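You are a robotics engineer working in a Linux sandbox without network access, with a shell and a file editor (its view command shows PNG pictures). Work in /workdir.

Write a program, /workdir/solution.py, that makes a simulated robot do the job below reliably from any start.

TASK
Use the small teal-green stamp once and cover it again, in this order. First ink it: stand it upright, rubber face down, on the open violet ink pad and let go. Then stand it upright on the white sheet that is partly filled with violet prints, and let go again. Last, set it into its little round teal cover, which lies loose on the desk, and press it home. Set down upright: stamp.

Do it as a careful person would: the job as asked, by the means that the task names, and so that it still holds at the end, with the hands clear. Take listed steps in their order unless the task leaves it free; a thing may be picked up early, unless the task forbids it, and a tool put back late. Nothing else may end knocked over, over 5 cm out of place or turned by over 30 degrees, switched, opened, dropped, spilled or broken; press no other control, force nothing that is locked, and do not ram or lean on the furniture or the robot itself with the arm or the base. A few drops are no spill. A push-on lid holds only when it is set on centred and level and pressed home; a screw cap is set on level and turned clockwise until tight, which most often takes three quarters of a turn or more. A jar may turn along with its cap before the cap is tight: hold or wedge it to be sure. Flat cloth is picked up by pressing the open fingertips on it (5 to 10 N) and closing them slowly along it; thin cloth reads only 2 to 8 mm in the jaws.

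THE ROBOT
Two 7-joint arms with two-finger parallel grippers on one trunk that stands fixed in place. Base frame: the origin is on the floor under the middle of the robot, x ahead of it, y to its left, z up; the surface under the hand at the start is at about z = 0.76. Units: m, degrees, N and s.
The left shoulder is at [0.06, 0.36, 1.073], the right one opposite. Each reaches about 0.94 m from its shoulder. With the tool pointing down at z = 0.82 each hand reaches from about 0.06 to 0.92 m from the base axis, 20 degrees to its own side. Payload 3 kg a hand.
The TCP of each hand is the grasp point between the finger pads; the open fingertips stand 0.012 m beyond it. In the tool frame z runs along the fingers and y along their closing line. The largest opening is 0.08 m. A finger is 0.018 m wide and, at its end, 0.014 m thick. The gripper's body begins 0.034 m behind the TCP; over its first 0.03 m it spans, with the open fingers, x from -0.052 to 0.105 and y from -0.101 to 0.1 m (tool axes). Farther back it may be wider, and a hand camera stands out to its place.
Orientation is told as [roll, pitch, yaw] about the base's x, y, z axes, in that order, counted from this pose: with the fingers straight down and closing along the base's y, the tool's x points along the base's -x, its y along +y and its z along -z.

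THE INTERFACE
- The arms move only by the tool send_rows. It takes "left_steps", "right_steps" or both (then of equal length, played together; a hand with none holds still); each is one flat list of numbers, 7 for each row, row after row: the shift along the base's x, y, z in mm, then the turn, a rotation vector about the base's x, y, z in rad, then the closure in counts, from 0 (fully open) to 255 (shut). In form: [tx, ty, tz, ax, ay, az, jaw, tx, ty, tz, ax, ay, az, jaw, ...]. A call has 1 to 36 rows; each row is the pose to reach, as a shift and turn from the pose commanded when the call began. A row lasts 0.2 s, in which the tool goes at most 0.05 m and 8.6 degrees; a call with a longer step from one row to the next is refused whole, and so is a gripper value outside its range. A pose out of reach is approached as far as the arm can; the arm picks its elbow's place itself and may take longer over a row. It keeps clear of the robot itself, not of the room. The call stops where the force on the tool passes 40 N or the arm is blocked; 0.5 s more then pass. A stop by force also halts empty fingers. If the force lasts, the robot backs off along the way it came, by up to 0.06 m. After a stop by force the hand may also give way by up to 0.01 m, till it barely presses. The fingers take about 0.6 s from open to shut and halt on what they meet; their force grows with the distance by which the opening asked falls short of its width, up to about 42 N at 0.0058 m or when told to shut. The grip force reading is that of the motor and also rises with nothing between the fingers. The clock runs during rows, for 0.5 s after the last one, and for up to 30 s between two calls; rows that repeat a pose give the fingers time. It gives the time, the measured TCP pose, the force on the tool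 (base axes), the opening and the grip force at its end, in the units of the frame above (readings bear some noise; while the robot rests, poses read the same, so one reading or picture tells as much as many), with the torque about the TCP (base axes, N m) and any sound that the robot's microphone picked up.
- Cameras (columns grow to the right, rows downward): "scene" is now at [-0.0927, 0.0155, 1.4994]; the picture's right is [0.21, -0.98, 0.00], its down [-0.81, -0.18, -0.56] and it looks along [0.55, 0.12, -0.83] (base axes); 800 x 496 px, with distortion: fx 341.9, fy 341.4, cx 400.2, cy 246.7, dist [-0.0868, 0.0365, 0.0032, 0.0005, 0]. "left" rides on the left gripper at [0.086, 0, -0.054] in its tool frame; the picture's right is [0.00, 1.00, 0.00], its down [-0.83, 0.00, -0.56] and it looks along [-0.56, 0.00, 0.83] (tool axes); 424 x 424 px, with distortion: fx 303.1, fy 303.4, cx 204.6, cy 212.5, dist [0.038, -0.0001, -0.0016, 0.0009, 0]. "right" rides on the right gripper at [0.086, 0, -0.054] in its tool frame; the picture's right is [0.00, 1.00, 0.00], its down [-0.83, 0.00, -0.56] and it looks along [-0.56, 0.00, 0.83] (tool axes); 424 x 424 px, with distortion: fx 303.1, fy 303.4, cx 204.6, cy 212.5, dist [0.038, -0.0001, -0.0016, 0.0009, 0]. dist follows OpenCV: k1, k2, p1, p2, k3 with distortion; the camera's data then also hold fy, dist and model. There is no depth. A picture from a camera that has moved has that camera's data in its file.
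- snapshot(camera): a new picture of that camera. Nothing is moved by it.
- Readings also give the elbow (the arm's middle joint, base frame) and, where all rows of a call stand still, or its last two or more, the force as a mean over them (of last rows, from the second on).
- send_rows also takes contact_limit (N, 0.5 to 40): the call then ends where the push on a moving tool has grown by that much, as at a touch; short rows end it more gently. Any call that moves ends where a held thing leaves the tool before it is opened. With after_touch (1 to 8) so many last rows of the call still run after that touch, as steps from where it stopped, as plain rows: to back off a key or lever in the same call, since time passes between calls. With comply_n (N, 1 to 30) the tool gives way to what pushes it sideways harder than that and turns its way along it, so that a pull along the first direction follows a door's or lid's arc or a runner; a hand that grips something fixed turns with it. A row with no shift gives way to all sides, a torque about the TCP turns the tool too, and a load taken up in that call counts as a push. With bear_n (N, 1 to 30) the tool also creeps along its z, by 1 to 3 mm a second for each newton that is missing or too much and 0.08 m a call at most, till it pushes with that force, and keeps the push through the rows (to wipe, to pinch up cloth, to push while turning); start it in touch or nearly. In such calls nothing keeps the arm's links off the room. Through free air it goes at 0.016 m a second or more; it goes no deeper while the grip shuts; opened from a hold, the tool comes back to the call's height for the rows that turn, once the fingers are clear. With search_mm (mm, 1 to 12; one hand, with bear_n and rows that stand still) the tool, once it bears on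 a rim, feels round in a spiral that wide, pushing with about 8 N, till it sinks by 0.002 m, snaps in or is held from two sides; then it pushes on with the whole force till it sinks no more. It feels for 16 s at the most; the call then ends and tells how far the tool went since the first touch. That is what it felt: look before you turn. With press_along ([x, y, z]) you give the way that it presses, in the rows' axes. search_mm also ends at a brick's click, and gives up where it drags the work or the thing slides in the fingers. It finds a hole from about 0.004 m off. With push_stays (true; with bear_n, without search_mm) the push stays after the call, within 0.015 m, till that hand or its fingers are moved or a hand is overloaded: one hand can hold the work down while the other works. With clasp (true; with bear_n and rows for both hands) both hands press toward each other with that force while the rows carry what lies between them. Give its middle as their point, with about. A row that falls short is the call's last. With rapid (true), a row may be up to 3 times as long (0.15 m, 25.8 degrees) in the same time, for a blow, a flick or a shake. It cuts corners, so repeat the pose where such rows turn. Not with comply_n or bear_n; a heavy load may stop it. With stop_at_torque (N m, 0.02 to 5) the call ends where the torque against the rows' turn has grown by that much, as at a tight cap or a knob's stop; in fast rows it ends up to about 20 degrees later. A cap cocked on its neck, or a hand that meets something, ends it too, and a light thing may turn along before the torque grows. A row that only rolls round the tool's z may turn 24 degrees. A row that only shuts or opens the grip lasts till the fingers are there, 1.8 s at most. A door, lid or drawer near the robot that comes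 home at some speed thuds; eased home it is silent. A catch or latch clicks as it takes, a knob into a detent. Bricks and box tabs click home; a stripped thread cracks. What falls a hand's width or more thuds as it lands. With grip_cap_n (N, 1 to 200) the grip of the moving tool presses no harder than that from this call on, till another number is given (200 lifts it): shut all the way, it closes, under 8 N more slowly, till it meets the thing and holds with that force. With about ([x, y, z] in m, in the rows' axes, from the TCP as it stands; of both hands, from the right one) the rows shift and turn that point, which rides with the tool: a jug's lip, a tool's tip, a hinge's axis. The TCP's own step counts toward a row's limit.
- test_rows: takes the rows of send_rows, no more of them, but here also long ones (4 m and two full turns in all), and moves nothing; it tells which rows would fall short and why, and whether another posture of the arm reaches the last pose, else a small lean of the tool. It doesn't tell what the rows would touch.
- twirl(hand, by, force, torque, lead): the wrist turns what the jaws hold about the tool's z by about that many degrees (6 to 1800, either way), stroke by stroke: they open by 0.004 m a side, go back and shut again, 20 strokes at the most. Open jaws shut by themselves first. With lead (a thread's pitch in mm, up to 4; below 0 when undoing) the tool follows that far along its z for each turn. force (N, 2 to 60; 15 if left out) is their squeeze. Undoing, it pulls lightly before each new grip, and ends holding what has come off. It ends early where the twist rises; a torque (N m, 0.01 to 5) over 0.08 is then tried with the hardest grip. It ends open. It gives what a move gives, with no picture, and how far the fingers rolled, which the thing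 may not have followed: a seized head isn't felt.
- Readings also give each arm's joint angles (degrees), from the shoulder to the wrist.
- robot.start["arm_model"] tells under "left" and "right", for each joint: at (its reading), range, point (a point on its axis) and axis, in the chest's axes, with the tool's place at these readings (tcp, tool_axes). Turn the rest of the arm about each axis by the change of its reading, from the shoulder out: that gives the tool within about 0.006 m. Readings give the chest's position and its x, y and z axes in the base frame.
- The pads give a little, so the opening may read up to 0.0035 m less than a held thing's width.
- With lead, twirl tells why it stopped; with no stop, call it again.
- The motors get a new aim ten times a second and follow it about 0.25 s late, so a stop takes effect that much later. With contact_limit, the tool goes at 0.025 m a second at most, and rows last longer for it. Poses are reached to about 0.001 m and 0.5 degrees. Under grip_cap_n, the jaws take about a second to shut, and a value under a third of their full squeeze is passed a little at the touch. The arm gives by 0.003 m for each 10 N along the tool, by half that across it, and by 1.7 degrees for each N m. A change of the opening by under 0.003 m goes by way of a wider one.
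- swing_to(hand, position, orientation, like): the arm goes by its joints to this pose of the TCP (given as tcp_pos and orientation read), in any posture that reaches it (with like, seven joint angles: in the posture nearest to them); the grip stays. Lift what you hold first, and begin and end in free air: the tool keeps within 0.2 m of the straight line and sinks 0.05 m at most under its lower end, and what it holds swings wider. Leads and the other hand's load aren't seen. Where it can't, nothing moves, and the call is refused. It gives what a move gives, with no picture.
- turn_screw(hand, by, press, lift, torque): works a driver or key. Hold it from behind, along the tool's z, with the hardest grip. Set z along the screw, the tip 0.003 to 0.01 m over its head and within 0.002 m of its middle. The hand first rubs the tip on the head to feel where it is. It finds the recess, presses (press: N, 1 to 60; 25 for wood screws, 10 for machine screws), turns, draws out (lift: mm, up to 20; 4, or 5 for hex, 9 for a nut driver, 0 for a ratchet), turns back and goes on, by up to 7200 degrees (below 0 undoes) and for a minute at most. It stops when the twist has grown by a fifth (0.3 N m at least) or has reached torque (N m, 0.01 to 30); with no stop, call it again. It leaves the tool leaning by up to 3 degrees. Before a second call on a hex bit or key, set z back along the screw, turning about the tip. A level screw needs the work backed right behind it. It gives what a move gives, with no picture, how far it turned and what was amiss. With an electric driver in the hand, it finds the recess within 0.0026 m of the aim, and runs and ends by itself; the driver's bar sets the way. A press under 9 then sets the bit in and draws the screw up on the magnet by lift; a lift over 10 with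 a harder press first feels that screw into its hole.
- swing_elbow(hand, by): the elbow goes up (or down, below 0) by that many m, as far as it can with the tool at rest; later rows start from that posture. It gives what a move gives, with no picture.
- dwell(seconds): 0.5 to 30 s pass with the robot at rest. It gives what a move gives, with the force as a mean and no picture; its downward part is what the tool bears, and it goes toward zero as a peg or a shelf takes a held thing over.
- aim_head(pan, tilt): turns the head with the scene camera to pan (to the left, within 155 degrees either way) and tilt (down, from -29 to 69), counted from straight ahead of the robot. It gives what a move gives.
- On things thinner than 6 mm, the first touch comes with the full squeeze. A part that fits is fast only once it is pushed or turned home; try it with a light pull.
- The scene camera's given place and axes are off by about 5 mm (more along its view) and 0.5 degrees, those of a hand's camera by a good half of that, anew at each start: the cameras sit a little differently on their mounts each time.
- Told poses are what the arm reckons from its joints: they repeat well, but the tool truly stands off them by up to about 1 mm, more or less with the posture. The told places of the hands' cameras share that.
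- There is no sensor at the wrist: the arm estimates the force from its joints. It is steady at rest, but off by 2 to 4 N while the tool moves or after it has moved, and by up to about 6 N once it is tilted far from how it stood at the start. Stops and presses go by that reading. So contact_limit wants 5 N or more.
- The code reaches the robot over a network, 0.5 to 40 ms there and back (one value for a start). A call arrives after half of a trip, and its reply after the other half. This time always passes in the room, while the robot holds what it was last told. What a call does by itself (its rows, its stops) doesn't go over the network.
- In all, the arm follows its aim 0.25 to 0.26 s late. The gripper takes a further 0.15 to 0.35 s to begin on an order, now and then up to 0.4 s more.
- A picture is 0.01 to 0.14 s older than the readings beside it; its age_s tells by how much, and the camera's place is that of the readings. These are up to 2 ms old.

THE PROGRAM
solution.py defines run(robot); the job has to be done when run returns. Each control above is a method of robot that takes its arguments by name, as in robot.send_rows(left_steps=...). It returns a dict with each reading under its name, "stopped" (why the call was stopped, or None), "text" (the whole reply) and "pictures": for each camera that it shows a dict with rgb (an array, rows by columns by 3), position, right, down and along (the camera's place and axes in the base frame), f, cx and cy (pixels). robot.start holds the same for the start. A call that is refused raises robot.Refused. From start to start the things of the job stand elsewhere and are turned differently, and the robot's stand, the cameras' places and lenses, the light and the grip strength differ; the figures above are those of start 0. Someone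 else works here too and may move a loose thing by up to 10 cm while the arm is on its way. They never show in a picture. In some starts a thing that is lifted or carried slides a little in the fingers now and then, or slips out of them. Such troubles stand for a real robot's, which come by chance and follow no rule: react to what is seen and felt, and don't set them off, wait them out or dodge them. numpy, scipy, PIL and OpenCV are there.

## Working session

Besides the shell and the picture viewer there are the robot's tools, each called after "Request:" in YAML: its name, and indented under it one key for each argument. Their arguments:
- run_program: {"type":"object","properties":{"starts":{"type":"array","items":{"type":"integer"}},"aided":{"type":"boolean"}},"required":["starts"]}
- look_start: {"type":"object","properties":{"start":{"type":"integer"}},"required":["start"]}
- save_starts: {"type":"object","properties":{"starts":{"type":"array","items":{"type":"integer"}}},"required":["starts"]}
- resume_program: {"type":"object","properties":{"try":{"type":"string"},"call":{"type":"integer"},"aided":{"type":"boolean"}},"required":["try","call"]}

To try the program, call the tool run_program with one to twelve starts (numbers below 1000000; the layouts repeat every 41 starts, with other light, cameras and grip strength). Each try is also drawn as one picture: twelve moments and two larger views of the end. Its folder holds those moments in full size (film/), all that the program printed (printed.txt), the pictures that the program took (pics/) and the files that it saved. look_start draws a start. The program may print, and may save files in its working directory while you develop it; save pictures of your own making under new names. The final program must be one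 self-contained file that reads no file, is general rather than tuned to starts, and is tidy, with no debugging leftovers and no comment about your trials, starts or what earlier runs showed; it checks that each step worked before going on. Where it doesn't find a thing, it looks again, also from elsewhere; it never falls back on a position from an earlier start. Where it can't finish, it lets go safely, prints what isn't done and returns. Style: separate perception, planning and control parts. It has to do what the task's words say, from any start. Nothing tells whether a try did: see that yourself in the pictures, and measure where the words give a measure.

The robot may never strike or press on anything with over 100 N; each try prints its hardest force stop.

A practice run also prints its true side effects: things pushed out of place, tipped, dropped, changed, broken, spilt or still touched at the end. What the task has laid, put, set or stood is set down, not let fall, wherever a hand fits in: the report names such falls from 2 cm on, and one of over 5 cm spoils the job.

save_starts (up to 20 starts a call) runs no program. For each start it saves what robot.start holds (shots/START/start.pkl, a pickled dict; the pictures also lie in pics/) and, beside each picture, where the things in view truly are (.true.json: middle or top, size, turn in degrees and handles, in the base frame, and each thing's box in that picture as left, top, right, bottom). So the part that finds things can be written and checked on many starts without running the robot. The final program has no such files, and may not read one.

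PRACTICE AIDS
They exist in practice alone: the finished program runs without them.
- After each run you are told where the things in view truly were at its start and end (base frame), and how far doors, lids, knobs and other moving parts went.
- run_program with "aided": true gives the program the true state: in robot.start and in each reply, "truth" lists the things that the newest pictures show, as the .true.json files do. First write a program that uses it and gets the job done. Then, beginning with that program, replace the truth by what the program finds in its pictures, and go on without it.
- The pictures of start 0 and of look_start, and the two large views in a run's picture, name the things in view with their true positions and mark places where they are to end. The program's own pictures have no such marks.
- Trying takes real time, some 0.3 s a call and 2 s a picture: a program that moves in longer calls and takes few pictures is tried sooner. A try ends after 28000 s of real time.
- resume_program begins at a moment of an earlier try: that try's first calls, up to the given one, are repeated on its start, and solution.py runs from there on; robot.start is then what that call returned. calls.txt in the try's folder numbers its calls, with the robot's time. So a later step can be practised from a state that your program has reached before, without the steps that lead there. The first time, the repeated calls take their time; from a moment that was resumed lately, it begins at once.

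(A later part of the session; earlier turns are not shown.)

View /workdir/v/a.png

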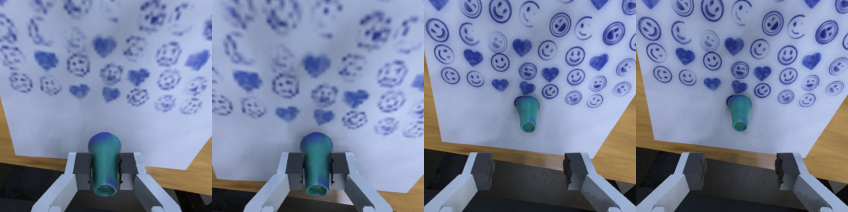

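Request:
run_program:
  starts: [224,225,226,227,228,229,230,231,232,233,234,235]

```text
start 224: the program ran to its end; ended at 154 s after 77 calls; force stops 0; side effects: none; picture: runs/053_start224/film.png
truly, at the start (base frame, m): teal smile stamp middle [0.729, 0.234, 0.78], turned 178.0 degrees; violet ink pad middle [0.604, 0.3, 0.766], turned -24.0 degrees; half stamped sheet middle [0.673, -0.091, 0.76], its own corners [[0.513, -0.005, 0.76], [0.539, -0.214, 0.76], [0.834, -0.177, 0.76], [0.808, 0.031, 0.761]], 100% lying open; cover of the teal stamp middle [0.887, 0.224, 0.763], turned 39.0 degrees; pink wink stamp middle [0.688, 0.035, 0.782], turned -50.0 degrees; cover of the pink stamp middle [0.688, 0.035, 0.763], turned -50.0 degrees; cream heart stamp middle [0.721, 0.041, 0.782], turned -100.0 degrees; cover of the cream stamp middle [0.721, 0.041, 0.763], turned -100.0 degrees; lid of the violet ink pad middle [0.75, 0.3, 0.766], turned -90.0 degrees
truly, at the end (base frame, m): teal smile stamp middle [0.888, 0.224, 0.782], turned 132.0 degrees; violet ink pad middle [0.605, 0.3, 0.766], turned -23.0 degrees; half stamped sheet middle [0.669, -0.089, 0.76], its own corners [[0.51, 0.0, 0.76], [0.532, -0.209, 0.76], [0.828, -0.177, 0.76], [0.805, 0.031, 0.761]], 100% lying open; cover of the teal stamp middle [0.888, 0.224, 0.763], turned 39.0 degrees; lid of the red ink pad middle [0.59, -0.63, 0.77], turned -86.0 degrees; red ink pad middle [0.59, -0.628, 0.766], turned -86.0 degrees; lid of the green ink pad middle [0.585, -0.75, 0.77], turned -93.0 degrees
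Done: look over the desk.
Done: ink the stamp.
Done: stamp the sheet.
Done: cover the stamp.

start 225: the program ran to its end; ended at 143 s after 77 calls; force stops 0; side effects: none; picture: runs/053_start225/film.png
truly, at the start (base frame, m): teal smile stamp middle [0.583, 0.124, 0.78], turned -21.0 degrees; violet ink pad middle [0.488, 0.051, 0.766], turned -177.0 degrees; half stamped sheet middle [0.623, -0.141, 0.76], its own corners [[0.463, -0.055, 0.76], [0.489, -0.264, 0.76], [0.784, -0.227, 0.76], [0.758, -0.019, 0.761]], 100% lying open; cover of the teal stamp middle [0.593, 0.18, 0.763], turned 94.0 degrees; pink wink stamp middle [0.638, -0.015, 0.782], turned -50.0 degrees; lid of the violet ink pad middle [0.7, 0.25, 0.766], turned -90.0 degrees; cream heart stamp middle [0.671, -0.009, 0.782], turned -100.0 degrees; cover of the pink stamp middle [0.638, -0.015, 0.763], turned -50.0 degrees; cover of the cream stamp middle [0.671, -0.009, 0.763], turned -100.0 degrees
truly, at the end (base frame, m): teal smile stamp middle [0.594, 0.181, 0.782], turned -21.0 degrees; violet ink pad middle [0.488, 0.051, 0.766], turned -177.0 degrees; half stamped sheet middle [0.621, -0.14, 0.76], its own corners [[0.462, -0.052, 0.76], [0.485, -0.261, 0.76], [0.78, -0.228, 0.76], [0.757, -0.019, 0.761]], 100% lying open; cover of the teal stamp middle [0.594, 0.181, 0.763], turned 94.0 degrees; lid of the red ink pad middle [0.54, -0.68, 0.77], turned -86.0 degrees; red ink pad middle [0.54, -0.678, 0.766], turned -86.0 degrees; lid of the violet ink pad middle [0.7, 0.25, 0.766], turned -90.0 degrees
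Done: look over the desk.
Done: ink the stamp.
Done: stamp the sheet.
Done: cover the stamp.

start 226: the program ran to its end; ended at 175 s after 91 calls; force stops 0; side effects: none; picture: runs/053_start226/film.png
truly, at the start (base frame, m): teal smile stamp middle [0.617, 0.327, 0.78], turned 131.0 degrees; violet ink pad middle [0.632, 0.247, 0.766], turned 73.0 degrees; half stamped sheet middle [0.673, -0.141, 0.76], its own corners [[0.513, -0.055, 0.76], [0.539, -0.264, 0.76], [0.834, -0.227, 0.76], [0.808, -0.019, 0.761]], 100% lying open; cover of the teal stamp middle [0.818, 0.103, 0.763], turned -135.0 degrees; pink wink stamp middle [0.688, -0.015, 0.782], turned -50.0 degrees; cover of the pink stamp middle [0.688, -0.015, 0.763], turned -50.0 degrees; cream heart stamp middle [0.721, -0.009, 0.782], turned -100.0 degrees; cover of the cream stamp middle [0.721, -0.009, 0.763], turned -100.0 degrees; lid of the violet ink pad middle [0.75, 0.25, 0.766], turned -90.0 degrees
truly, at the end (base frame, m): teal smile stamp middle [0.818, 0.101, 0.782], turned 112.0 degrees; violet ink pad middle [0.632, 0.248, 0.766], turned 73.0 degrees; half stamped sheet middle [0.672, -0.141, 0.76], its own corners [[0.512, -0.055, 0.76], [0.537, -0.263, 0.76], [0.832, -0.228, 0.76], [0.806, -0.019, 0.761]], 100% lying open; cover of the teal stamp middle [0.818, 0.101, 0.763], turned -135.0 degrees; lid of the red ink pad middle [0.59, -0.68, 0.77], turned -86.0 degrees; red ink pad middle [0.59, -0.678, 0.766], turned -86.0 degrees
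Done: look over the desk.
Trying to ink the stamp: the stamp is not where it was.
Done: ink the stamp.
Done: stamp the sheet.
Done: cover the stamp.

start 227: the program ran to its end; ended at 147 s after 77 calls; force stops 0; side effects: none; picture: runs/053_start227/film.png
truly, at the start (base frame, m): teal smile stamp middle [0.58, 0.115, 0.78], turned 78.0 degrees; violet ink pad middle [0.489, 0.245, 0.766], turned 47.0 degrees; half stamped sheet middle [0.623, -0.141, 0.76], its own corners [[0.463, -0.055, 0.76], [0.489, -0.264, 0.76], [0.784, -0.227, 0.76], [0.758, -0.019, 0.761]], 100% lying open; cover of the teal stamp middle [0.704, 0.045, 0.763], turned 150.0 degrees; pink wink stamp middle [0.638, -0.015, 0.782], turned -50.0 degrees; lid of the violet ink pad middle [0.7, 0.25, 0.766], turned -90.0 degrees; cover of the pink stamp middle [0.638, -0.015, 0.763], turned -50.0 degrees; cream heart stamp middle [0.671, -0.009, 0.782], turned -100.0 degrees; cover of the cream stamp middle [0.671, -0.009, 0.763], turned -100.0 degrees
truly, at the end (base frame, m): teal smile stamp middle [0.704, 0.046, 0.782], turned 77.0 degrees; violet ink pad middle [0.489, 0.245, 0.766], turned 47.0 degrees; half stamped sheet middle [0.623, -0.139, 0.76], its own corners [[0.464, -0.052, 0.76], [0.487, -0.26, 0.76], [0.783, -0.227, 0.76], [0.759, -0.019, 0.761]], 100% lying open; cover of the teal stamp middle [0.704, 0.046, 0.763], turned 150.0 degrees; lid of the red ink pad middle [0.54, -0.68, 0.77], turned -86.0 degrees; red ink pad middle [0.54, -0.678, 0.766], turned -86.0 degrees; lid of the violet ink pad middle [0.7, 0.25, 0.766], turned -90.0 degrees
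Done: look over the desk.
Done: ink the stamp.
Done: stamp the sheet.
Done: cover the stamp.

start 228: the program ran to its end; ended at 158 s after 84 calls; force stops 0; side effects: none; picture: runs/053_start228/film.png
truly, at the start (base frame, m): teal smile stamp middle [0.732, 0.23, 0.78], turned 81.0 degrees; violet ink pad middle [0.555, 0.082, 0.766], turned 83.0 degrees; half stamped sheet middle [0.673, -0.091, 0.76], its own corners [[0.513, -0.005, 0.76], [0.539, -0.214, 0.76], [0.834, -0.177, 0.76], [0.808, 0.031, 0.761]], 100% lying open; cover of the teal stamp middle [0.867, 0.172, 0.763], turned -41.0 degrees; lid of the violet ink pad middle [0.75, 0.3, 0.766], turned -90.0 degrees; pink wink stamp middle [0.688, 0.035, 0.782], turned -50.0 degrees; cover of the pink stamp middle [0.688, 0.035, 0.763], turned -50.0 degrees; cream heart stamp middle [0.721, 0.041, 0.782], turned -100.0 degrees; cover of the cream stamp middle [0.721, 0.041, 0.763], turned -100.0 degrees
truly, at the end (base frame, m): teal smile stamp middle [0.866, 0.172, 0.782], turned 66.0 degrees; violet ink pad middle [0.555, 0.082, 0.766], turned 83.0 degrees; half stamped sheet middle [0.673, -0.089, 0.76], its own corners [[0.512, -0.004, 0.76], [0.539, -0.212, 0.76], [0.833, -0.175, 0.76], [0.807, 0.033, 0.761]], 100% lying open; cover of the teal stamp middle [0.866, 0.172, 0.763], turned -41.0 degrees; lid of the red ink pad middle [0.59, -0.63, 0.77], turned -86.0 degrees; red ink pad middle [0.59, -0.628, 0.766], turned -86.0 degrees; lid of the green ink pad middle [0.585, -0.75, 0.77], turned -93.0 degrees; green ink pad middle [0.585, -0.748, 0.766], turned -93.0 degrees
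Done: look over the desk.
Done: ink the stamp.
Done: stamp the sheet.
Done: cover the stamp.

start 229: the program ran to its end; ended at 153 s after 80 calls; force stops 0; side effects: none; picture: runs/053_start229/film.png
truly, at the start (base frame, m): teal smile stamp middle [0.752, 0.138, 0.78], turned -133.0 degrees; violet ink pad middle [0.577, 0.149, 0.766], turned -32.0 degrees; half stamped sheet middle [0.673, -0.191, 0.76], its own corners [[0.513, -0.105, 0.76], [0.539, -0.314, 0.76], [0.834, -0.277, 0.76], [0.808, -0.069, 0.761]], 100% lying open; cover of the teal stamp middle [0.773, 0.069, 0.763], turned 170.0 degrees; pink wink stamp middle [0.688, -0.065, 0.782], turned -50.0 degrees; cover of the pink stamp middle [0.688, -0.065, 0.763], turned -50.0 degrees; cream heart stamp middle [0.721, -0.059, 0.782], turned -100.0 degrees; cover of the cream stamp middle [0.721, -0.059, 0.763], turned -100.0 degrees; lid of the violet ink pad middle [0.75, 0.2, 0.766], turned -90.0 degrees
truly, at the end (base frame, m): teal smile stamp middle [0.772, 0.069, 0.782], turned -132.0 degrees; violet ink pad middle [0.577, 0.149, 0.766], turned -32.0 degrees; half stamped sheet middle [0.668, -0.188, 0.76], its own corners [[0.509, -0.1, 0.76], [0.532, -0.309, 0.76], [0.827, -0.276, 0.76], [0.804, -0.068, 0.761]], 100% lying open; cover of the teal stamp middle [0.772, 0.069, 0.763], turned 170.0 degrees; lid of the red ink pad middle [0.59, -0.73, 0.77], turned -86.0 degrees; red ink pad middle [0.59, -0.728, 0.766], turned -86.0 degrees
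Done: look over the desk.
Done: ink the stamp.
Done: stamp the sheet.
Done: cover the stamp.

start 230: the program ran to its end; ended at 149 s after 78 calls; force stops 0; side effects: none; picture: runs/053_start230/film.png
truly, at the start (base frame, m): teal smile stamp middle [0.807, 0.259, 0.78], turned -81.0 degrees; violet ink pad middle [0.691, 0.101, 0.766], turned 129.0 degrees; half stamped sheet middle [0.623, -0.141, 0.76], its own corners [[0.463, -0.055, 0.76], [0.489, -0.264, 0.76], [0.784, -0.227, 0.76], [0.758, -0.019, 0.761]], 100% lying open; cover of the teal stamp middle [0.571, 0.26, 0.763], turned 50.0 degrees; pink wink stamp middle [0.638, -0.015, 0.782], turned -50.0 degrees; cream heart stamp middle [0.671, -0.009, 0.782], turned -100.0 degrees; cover of the pink stamp middle [0.638, -0.015, 0.763], turned -50.0 degrees; cover of the cream stamp middle [0.671, -0.009, 0.763], turned -100.0 degrees; lid of the violet ink pad middle [0.7, 0.25, 0.766], turned -90.0 degrees
truly, at the end (base frame, m): teal smile stamp middle [0.571, 0.261, 0.782], turned -125.0 degrees; violet ink pad middle [0.692, 0.1, 0.766], turned 129.0 degrees; half stamped sheet middle [0.625, -0.138, 0.76], its own corners [[0.46, -0.062, 0.76], [0.499, -0.269, 0.76], [0.791, -0.213, 0.76], [0.752, -0.007, 0.761]], 100% lying open; cover of the teal stamp middle [0.571, 0.261, 0.763], turned 50.0 degrees; lid of the red ink pad middle [0.54, -0.68, 0.77], turned -86.0 degrees; red ink pad middle [0.54, -0.678, 0.766], turned -86.0 degrees; lid of the violet ink pad middle [0.7, 0.25, 0.766], turned -90.0 degrees
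Done: look over the desk.
Done: ink the stamp.
Done: stamp the sheet.
Done: cover the stamp.

start 231: the program ran to its end; ended at 177 s after 92 calls; force stops 0; side effects: none; picture: runs/053_start231/film.png
truly, at the start (base frame, m): teal smile stamp middle [0.624, 0.191, 0.78], turned 104.0 degrees; violet ink pad middle [0.582, 0.056, 0.766], turned 157.0 degrees; half stamped sheet middle [0.673, -0.141, 0.76], its own corners [[0.513, -0.055, 0.76], [0.539, -0.264, 0.76], [0.834, -0.227, 0.76], [0.808, -0.019, 0.761]], 100% lying open; cover of the teal stamp middle [0.89, -0.133, 0.763], turned 140.0 degrees; lid of the violet ink pad middle [0.75, 0.25, 0.766], turned -90.0 degrees; pink wink stamp middle [0.688, -0.015, 0.782], turned -50.0 degrees; cover of the pink stamp middle [0.688, -0.015, 0.763], turned -50.0 degrees; cream heart stamp middle [0.721, -0.009, 0.782], turned -100.0 degrees; cover of the cream stamp middle [0.721, -0.009, 0.763], turned -100.0 degrees
truly, at the end (base frame, m): teal smile stamp middle [0.891, -0.132, 0.782], turned 90.0 degrees; violet ink pad middle [0.583, 0.055, 0.766], turned 157.0 degrees; half stamped sheet middle [0.678, -0.139, 0.76], its own corners [[0.519, -0.05, 0.76], [0.541, -0.259, 0.76], [0.837, -0.227, 0.76], [0.815, -0.019, 0.761]], 100% lying open; cover of the teal stamp middle [0.891, -0.132, 0.763], turned 140.0 degrees
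Done: look over the desk.
Done: ink the stamp.
Trying to stamp the sheet: the stamp was stopped before it was lined up.
Done: stamp the sheet.
Done: cover the stamp.

start 232: the program ran to its end; ended at 155 s after 78 calls; force stops 0; side effects: none; picture: runs/053_start232/film.png
truly, at the start (base frame, m): teal smile stamp middle [0.58, 0.412, 0.78], turned -75.0 degrees; violet ink pad middle [0.538, 0.164, 0.766], turned -106.0 degrees; half stamped sheet middle [0.673, -0.091, 0.76], its own corners [[0.513, -0.005, 0.76], [0.539, -0.214, 0.76], [0.834, -0.177, 0.76], [0.808, 0.031, 0.761]], 100% lying open; cover of the teal stamp middle [0.683, 0.221, 0.763], turned -26.0 degrees; pink wink stamp middle [0.688, 0.035, 0.782], turned -50.0 degrees; cover of the pink stamp middle [0.688, 0.035, 0.763], turned -50.0 degrees; cream heart stamp middle [0.721, 0.041, 0.782], turned -100.0 degrees; cover of the cream stamp middle [0.721, 0.041, 0.763], turned -100.0 degrees
truly, at the end (base frame, m): teal smile stamp middle [0.684, 0.221, 0.782], turned -104.0 degrees; violet ink pad middle [0.538, 0.164, 0.766], turned -106.0 degrees; half stamped sheet middle [0.672, -0.09, 0.76], its own corners [[0.511, -0.005, 0.76], [0.538, -0.213, 0.76], [0.832, -0.176, 0.76], [0.806, 0.033, 0.761]], 100% lying open; cover of the teal stamp middle [0.684, 0.221, 0.763], turned -26.0 degrees; lid of the red ink pad middle [0.59, -0.63, 0.77], turned -86.0 degrees; red ink pad middle [0.59, -0.628, 0.766], turned -86.0 degrees; lid of the green ink pad middle [0.585, -0.75, 0.77], turned -93.0 degrees
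Done: look over the desk.
Done: ink the stamp.
Done: stamp the sheet.
Done: cover the stamp.

start 233: the program ran to its end; ended at 171 s after 89 calls; force stops 0; side effects: none; picture: runs/053_start233/film.png
truly, at the start (base frame, m): teal smile stamp middle [0.816, 0.191, 0.78], turned 161.0 degrees; violet ink pad middle [0.694, 0.074, 0.766], turned -158.0 degrees; half stamped sheet middle [0.723, -0.141, 0.76], its own corners [[0.563, -0.055, 0.76], [0.589, -0.264, 0.76], [0.884, -0.227, 0.76], [0.858, -0.019, 0.761]], 100% lying open; cover of the teal stamp middle [0.942, 0.246, 0.763], turned -97.0 degrees; pink wink stamp middle [0.738, -0.015, 0.782], turned -50.0 degrees; cover of the pink stamp middle [0.738, -0.015, 0.763], turned -50.0 degrees; cream heart stamp middle [0.771, -0.009, 0.782], turned -100.0 degrees; cover of the cream stamp middle [0.771, -0.009, 0.763], turned -100.0 degrees; lid of the violet ink pad middle [0.8, 0.25, 0.766], turned -90.0 degrees
truly, at the end (base frame, m): teal smile stamp middle [0.941, 0.245, 0.782], turned -154.0 degrees; violet ink pad middle [0.695, 0.074, 0.766], turned -158.0 degrees; half stamped sheet middle [0.723, -0.141, 0.76], its own corners [[0.563, -0.055, 0.76], [0.589, -0.264, 0.76], [0.884, -0.227, 0.76], [0.858, -0.019, 0.761]], 100% lying open; cover of the teal stamp middle [0.941, 0.245, 0.763], turned -97.0 degrees; lid of the red ink pad middle [0.64, -0.68, 0.77], turned -86.0 degrees; red ink pad middle [0.64, -0.678, 0.766], turned -86.0 degrees
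Done: look over the desk.
Done: ink the stamp.
Done: stamp the sheet.
Done: cover the stamp.

start 234: the program ran to its end; ended at 156 s after 88 calls; force stops 0; side effects: none; picture: runs/053_start234/film.png
truly, at the start (base frame, m): teal smile stamp middle [0.661, 0.19, 0.78], turned 100.0 degrees; violet ink pad middle [0.665, 0.077, 0.766], turned -90.0 degrees; half stamped sheet middle [0.673, -0.141, 0.76], its own corners [[0.513, -0.055, 0.76], [0.539, -0.264, 0.76], [0.834, -0.227, 0.76], [0.808, -0.019, 0.761]], 100% lying open; cover of the teal stamp middle [0.547, 0.064, 0.763], turned -2.0 degrees; pink wink stamp middle [0.688, -0.015, 0.782], turned -50.0 degrees; cover of the pink stamp middle [0.688, -0.015, 0.763], turned -50.0 degrees; cream heart stamp middle [0.721, -0.009, 0.782], turned -100.0 degrees; cover of the cream stamp middle [0.721, -0.009, 0.763], turned -100.0 degrees; lid of the violet ink pad middle [0.75, 0.25, 0.766], turned -90.0 degrees
truly, at the end (base frame, m): teal smile stamp middle [0.548, 0.065, 0.782], turned 94.0 degrees; violet ink pad middle [0.666, 0.077, 0.766], turned -90.0 degrees; half stamped sheet middle [0.673, -0.141, 0.76], its own corners [[0.513, -0.054, 0.76], [0.538, -0.263, 0.76], [0.833, -0.227, 0.76], [0.808, -0.019, 0.761]], 100% lying open; cover of the teal stamp middle [0.548, 0.065, 0.763], turned -2.0 degrees; lid of the red ink pad middle [0.59, -0.68, 0.77], turned -86.0 degrees; red ink pad middle [0.59, -0.678, 0.766], turned -86.0 degrees
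Done: look over the desk.
Trying to ink the stamp: the stamp is not where it was.
Done: ink the stamp.
Done: stamp the sheet.
Done: cover the stamp.

start 235: the program ran to its end; ended at 182 s after 96 calls; force stops 0; side effects: none; picture: runs/053_start235/film.png
truly, at the start (base frame, m): teal smile stamp middle [0.785, 0.161, 0.78], turned -132.0 degrees; violet ink pad middle [0.572, 0.257, 0.766], turned -44.0 degrees; half stamped sheet middle [0.673, -0.141, 0.76], its own corners [[0.513, -0.055, 0.76], [0.539, -0.264, 0.76], [0.834, -0.227, 0.76], [0.808, -0.019, 0.761]], 100% lying open; cover of the teal stamp middle [0.54, 0.067, 0.763], turned 73.0 degrees; pink wink stamp middle [0.688, -0.015, 0.782], turned -50.0 degrees; cover of the pink stamp middle [0.688, -0.015, 0.763], turned -50.0 degrees; lid of the violet ink pad middle [0.75, 0.25, 0.766], turned -90.0 degrees; cream heart stamp middle [0.721, -0.009, 0.782], turned -100.0 degrees; cover of the cream stamp middle [0.721, -0.009, 0.763], turned -100.0 degrees
truly, at the end (base frame, m): teal smile stamp middle [0.54, 0.067, 0.782], turned -131.0 degrees; violet ink pad middle [0.573, 0.257, 0.766], turned -44.0 degrees; half stamped sheet middle [0.674, -0.139, 0.76], its own corners [[0.516, -0.049, 0.76], [0.536, -0.258, 0.76], [0.832, -0.229, 0.76], [0.811, -0.02, 0.761]], 100% lying open; cover of the teal stamp middle [0.54, 0.067, 0.763], turned 74.0 degrees; lid of the red ink pad middle [0.59, -0.68, 0.77], turned -86.0 degrees; red ink pad middle [0.59, -0.678, 0.766], turned -86.0 degrees
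Done: look over the desk.
Done: ink the stamp.
Done: stamp the sheet.
Trying to cover the stamp: the left arm was stopped in row 16 (left hand): the held thing left the tool; the commanded pose is now the measured one.
Done: cover the stamp.
```

```bash
cd /workdir && cmp solution.py final_v3.py && echo same && wc -l solution.py && python3 -m py_compile solution.py && echo compiles && grep -nE "open\(|pickle|np\.load|imread|truth|imwrite" solution.py | head; ls -d */ | head -50
```

```text
same
2017 solution.py
compiles
1592:    def open(self, width):
1807:            hand.open(hold.opening)
1922:        self.hand.open(max(GRASP_OPENING, self.hand.reading("opening") + 0.014))
__pycache__/
pics/
runs/
shots/
src/
src_bak1/
src_bak2/
src_bak3/
src_bak4/
src_bak5/
src_bak6/
src_bak7/
src_bak8/
start0/
v/
```

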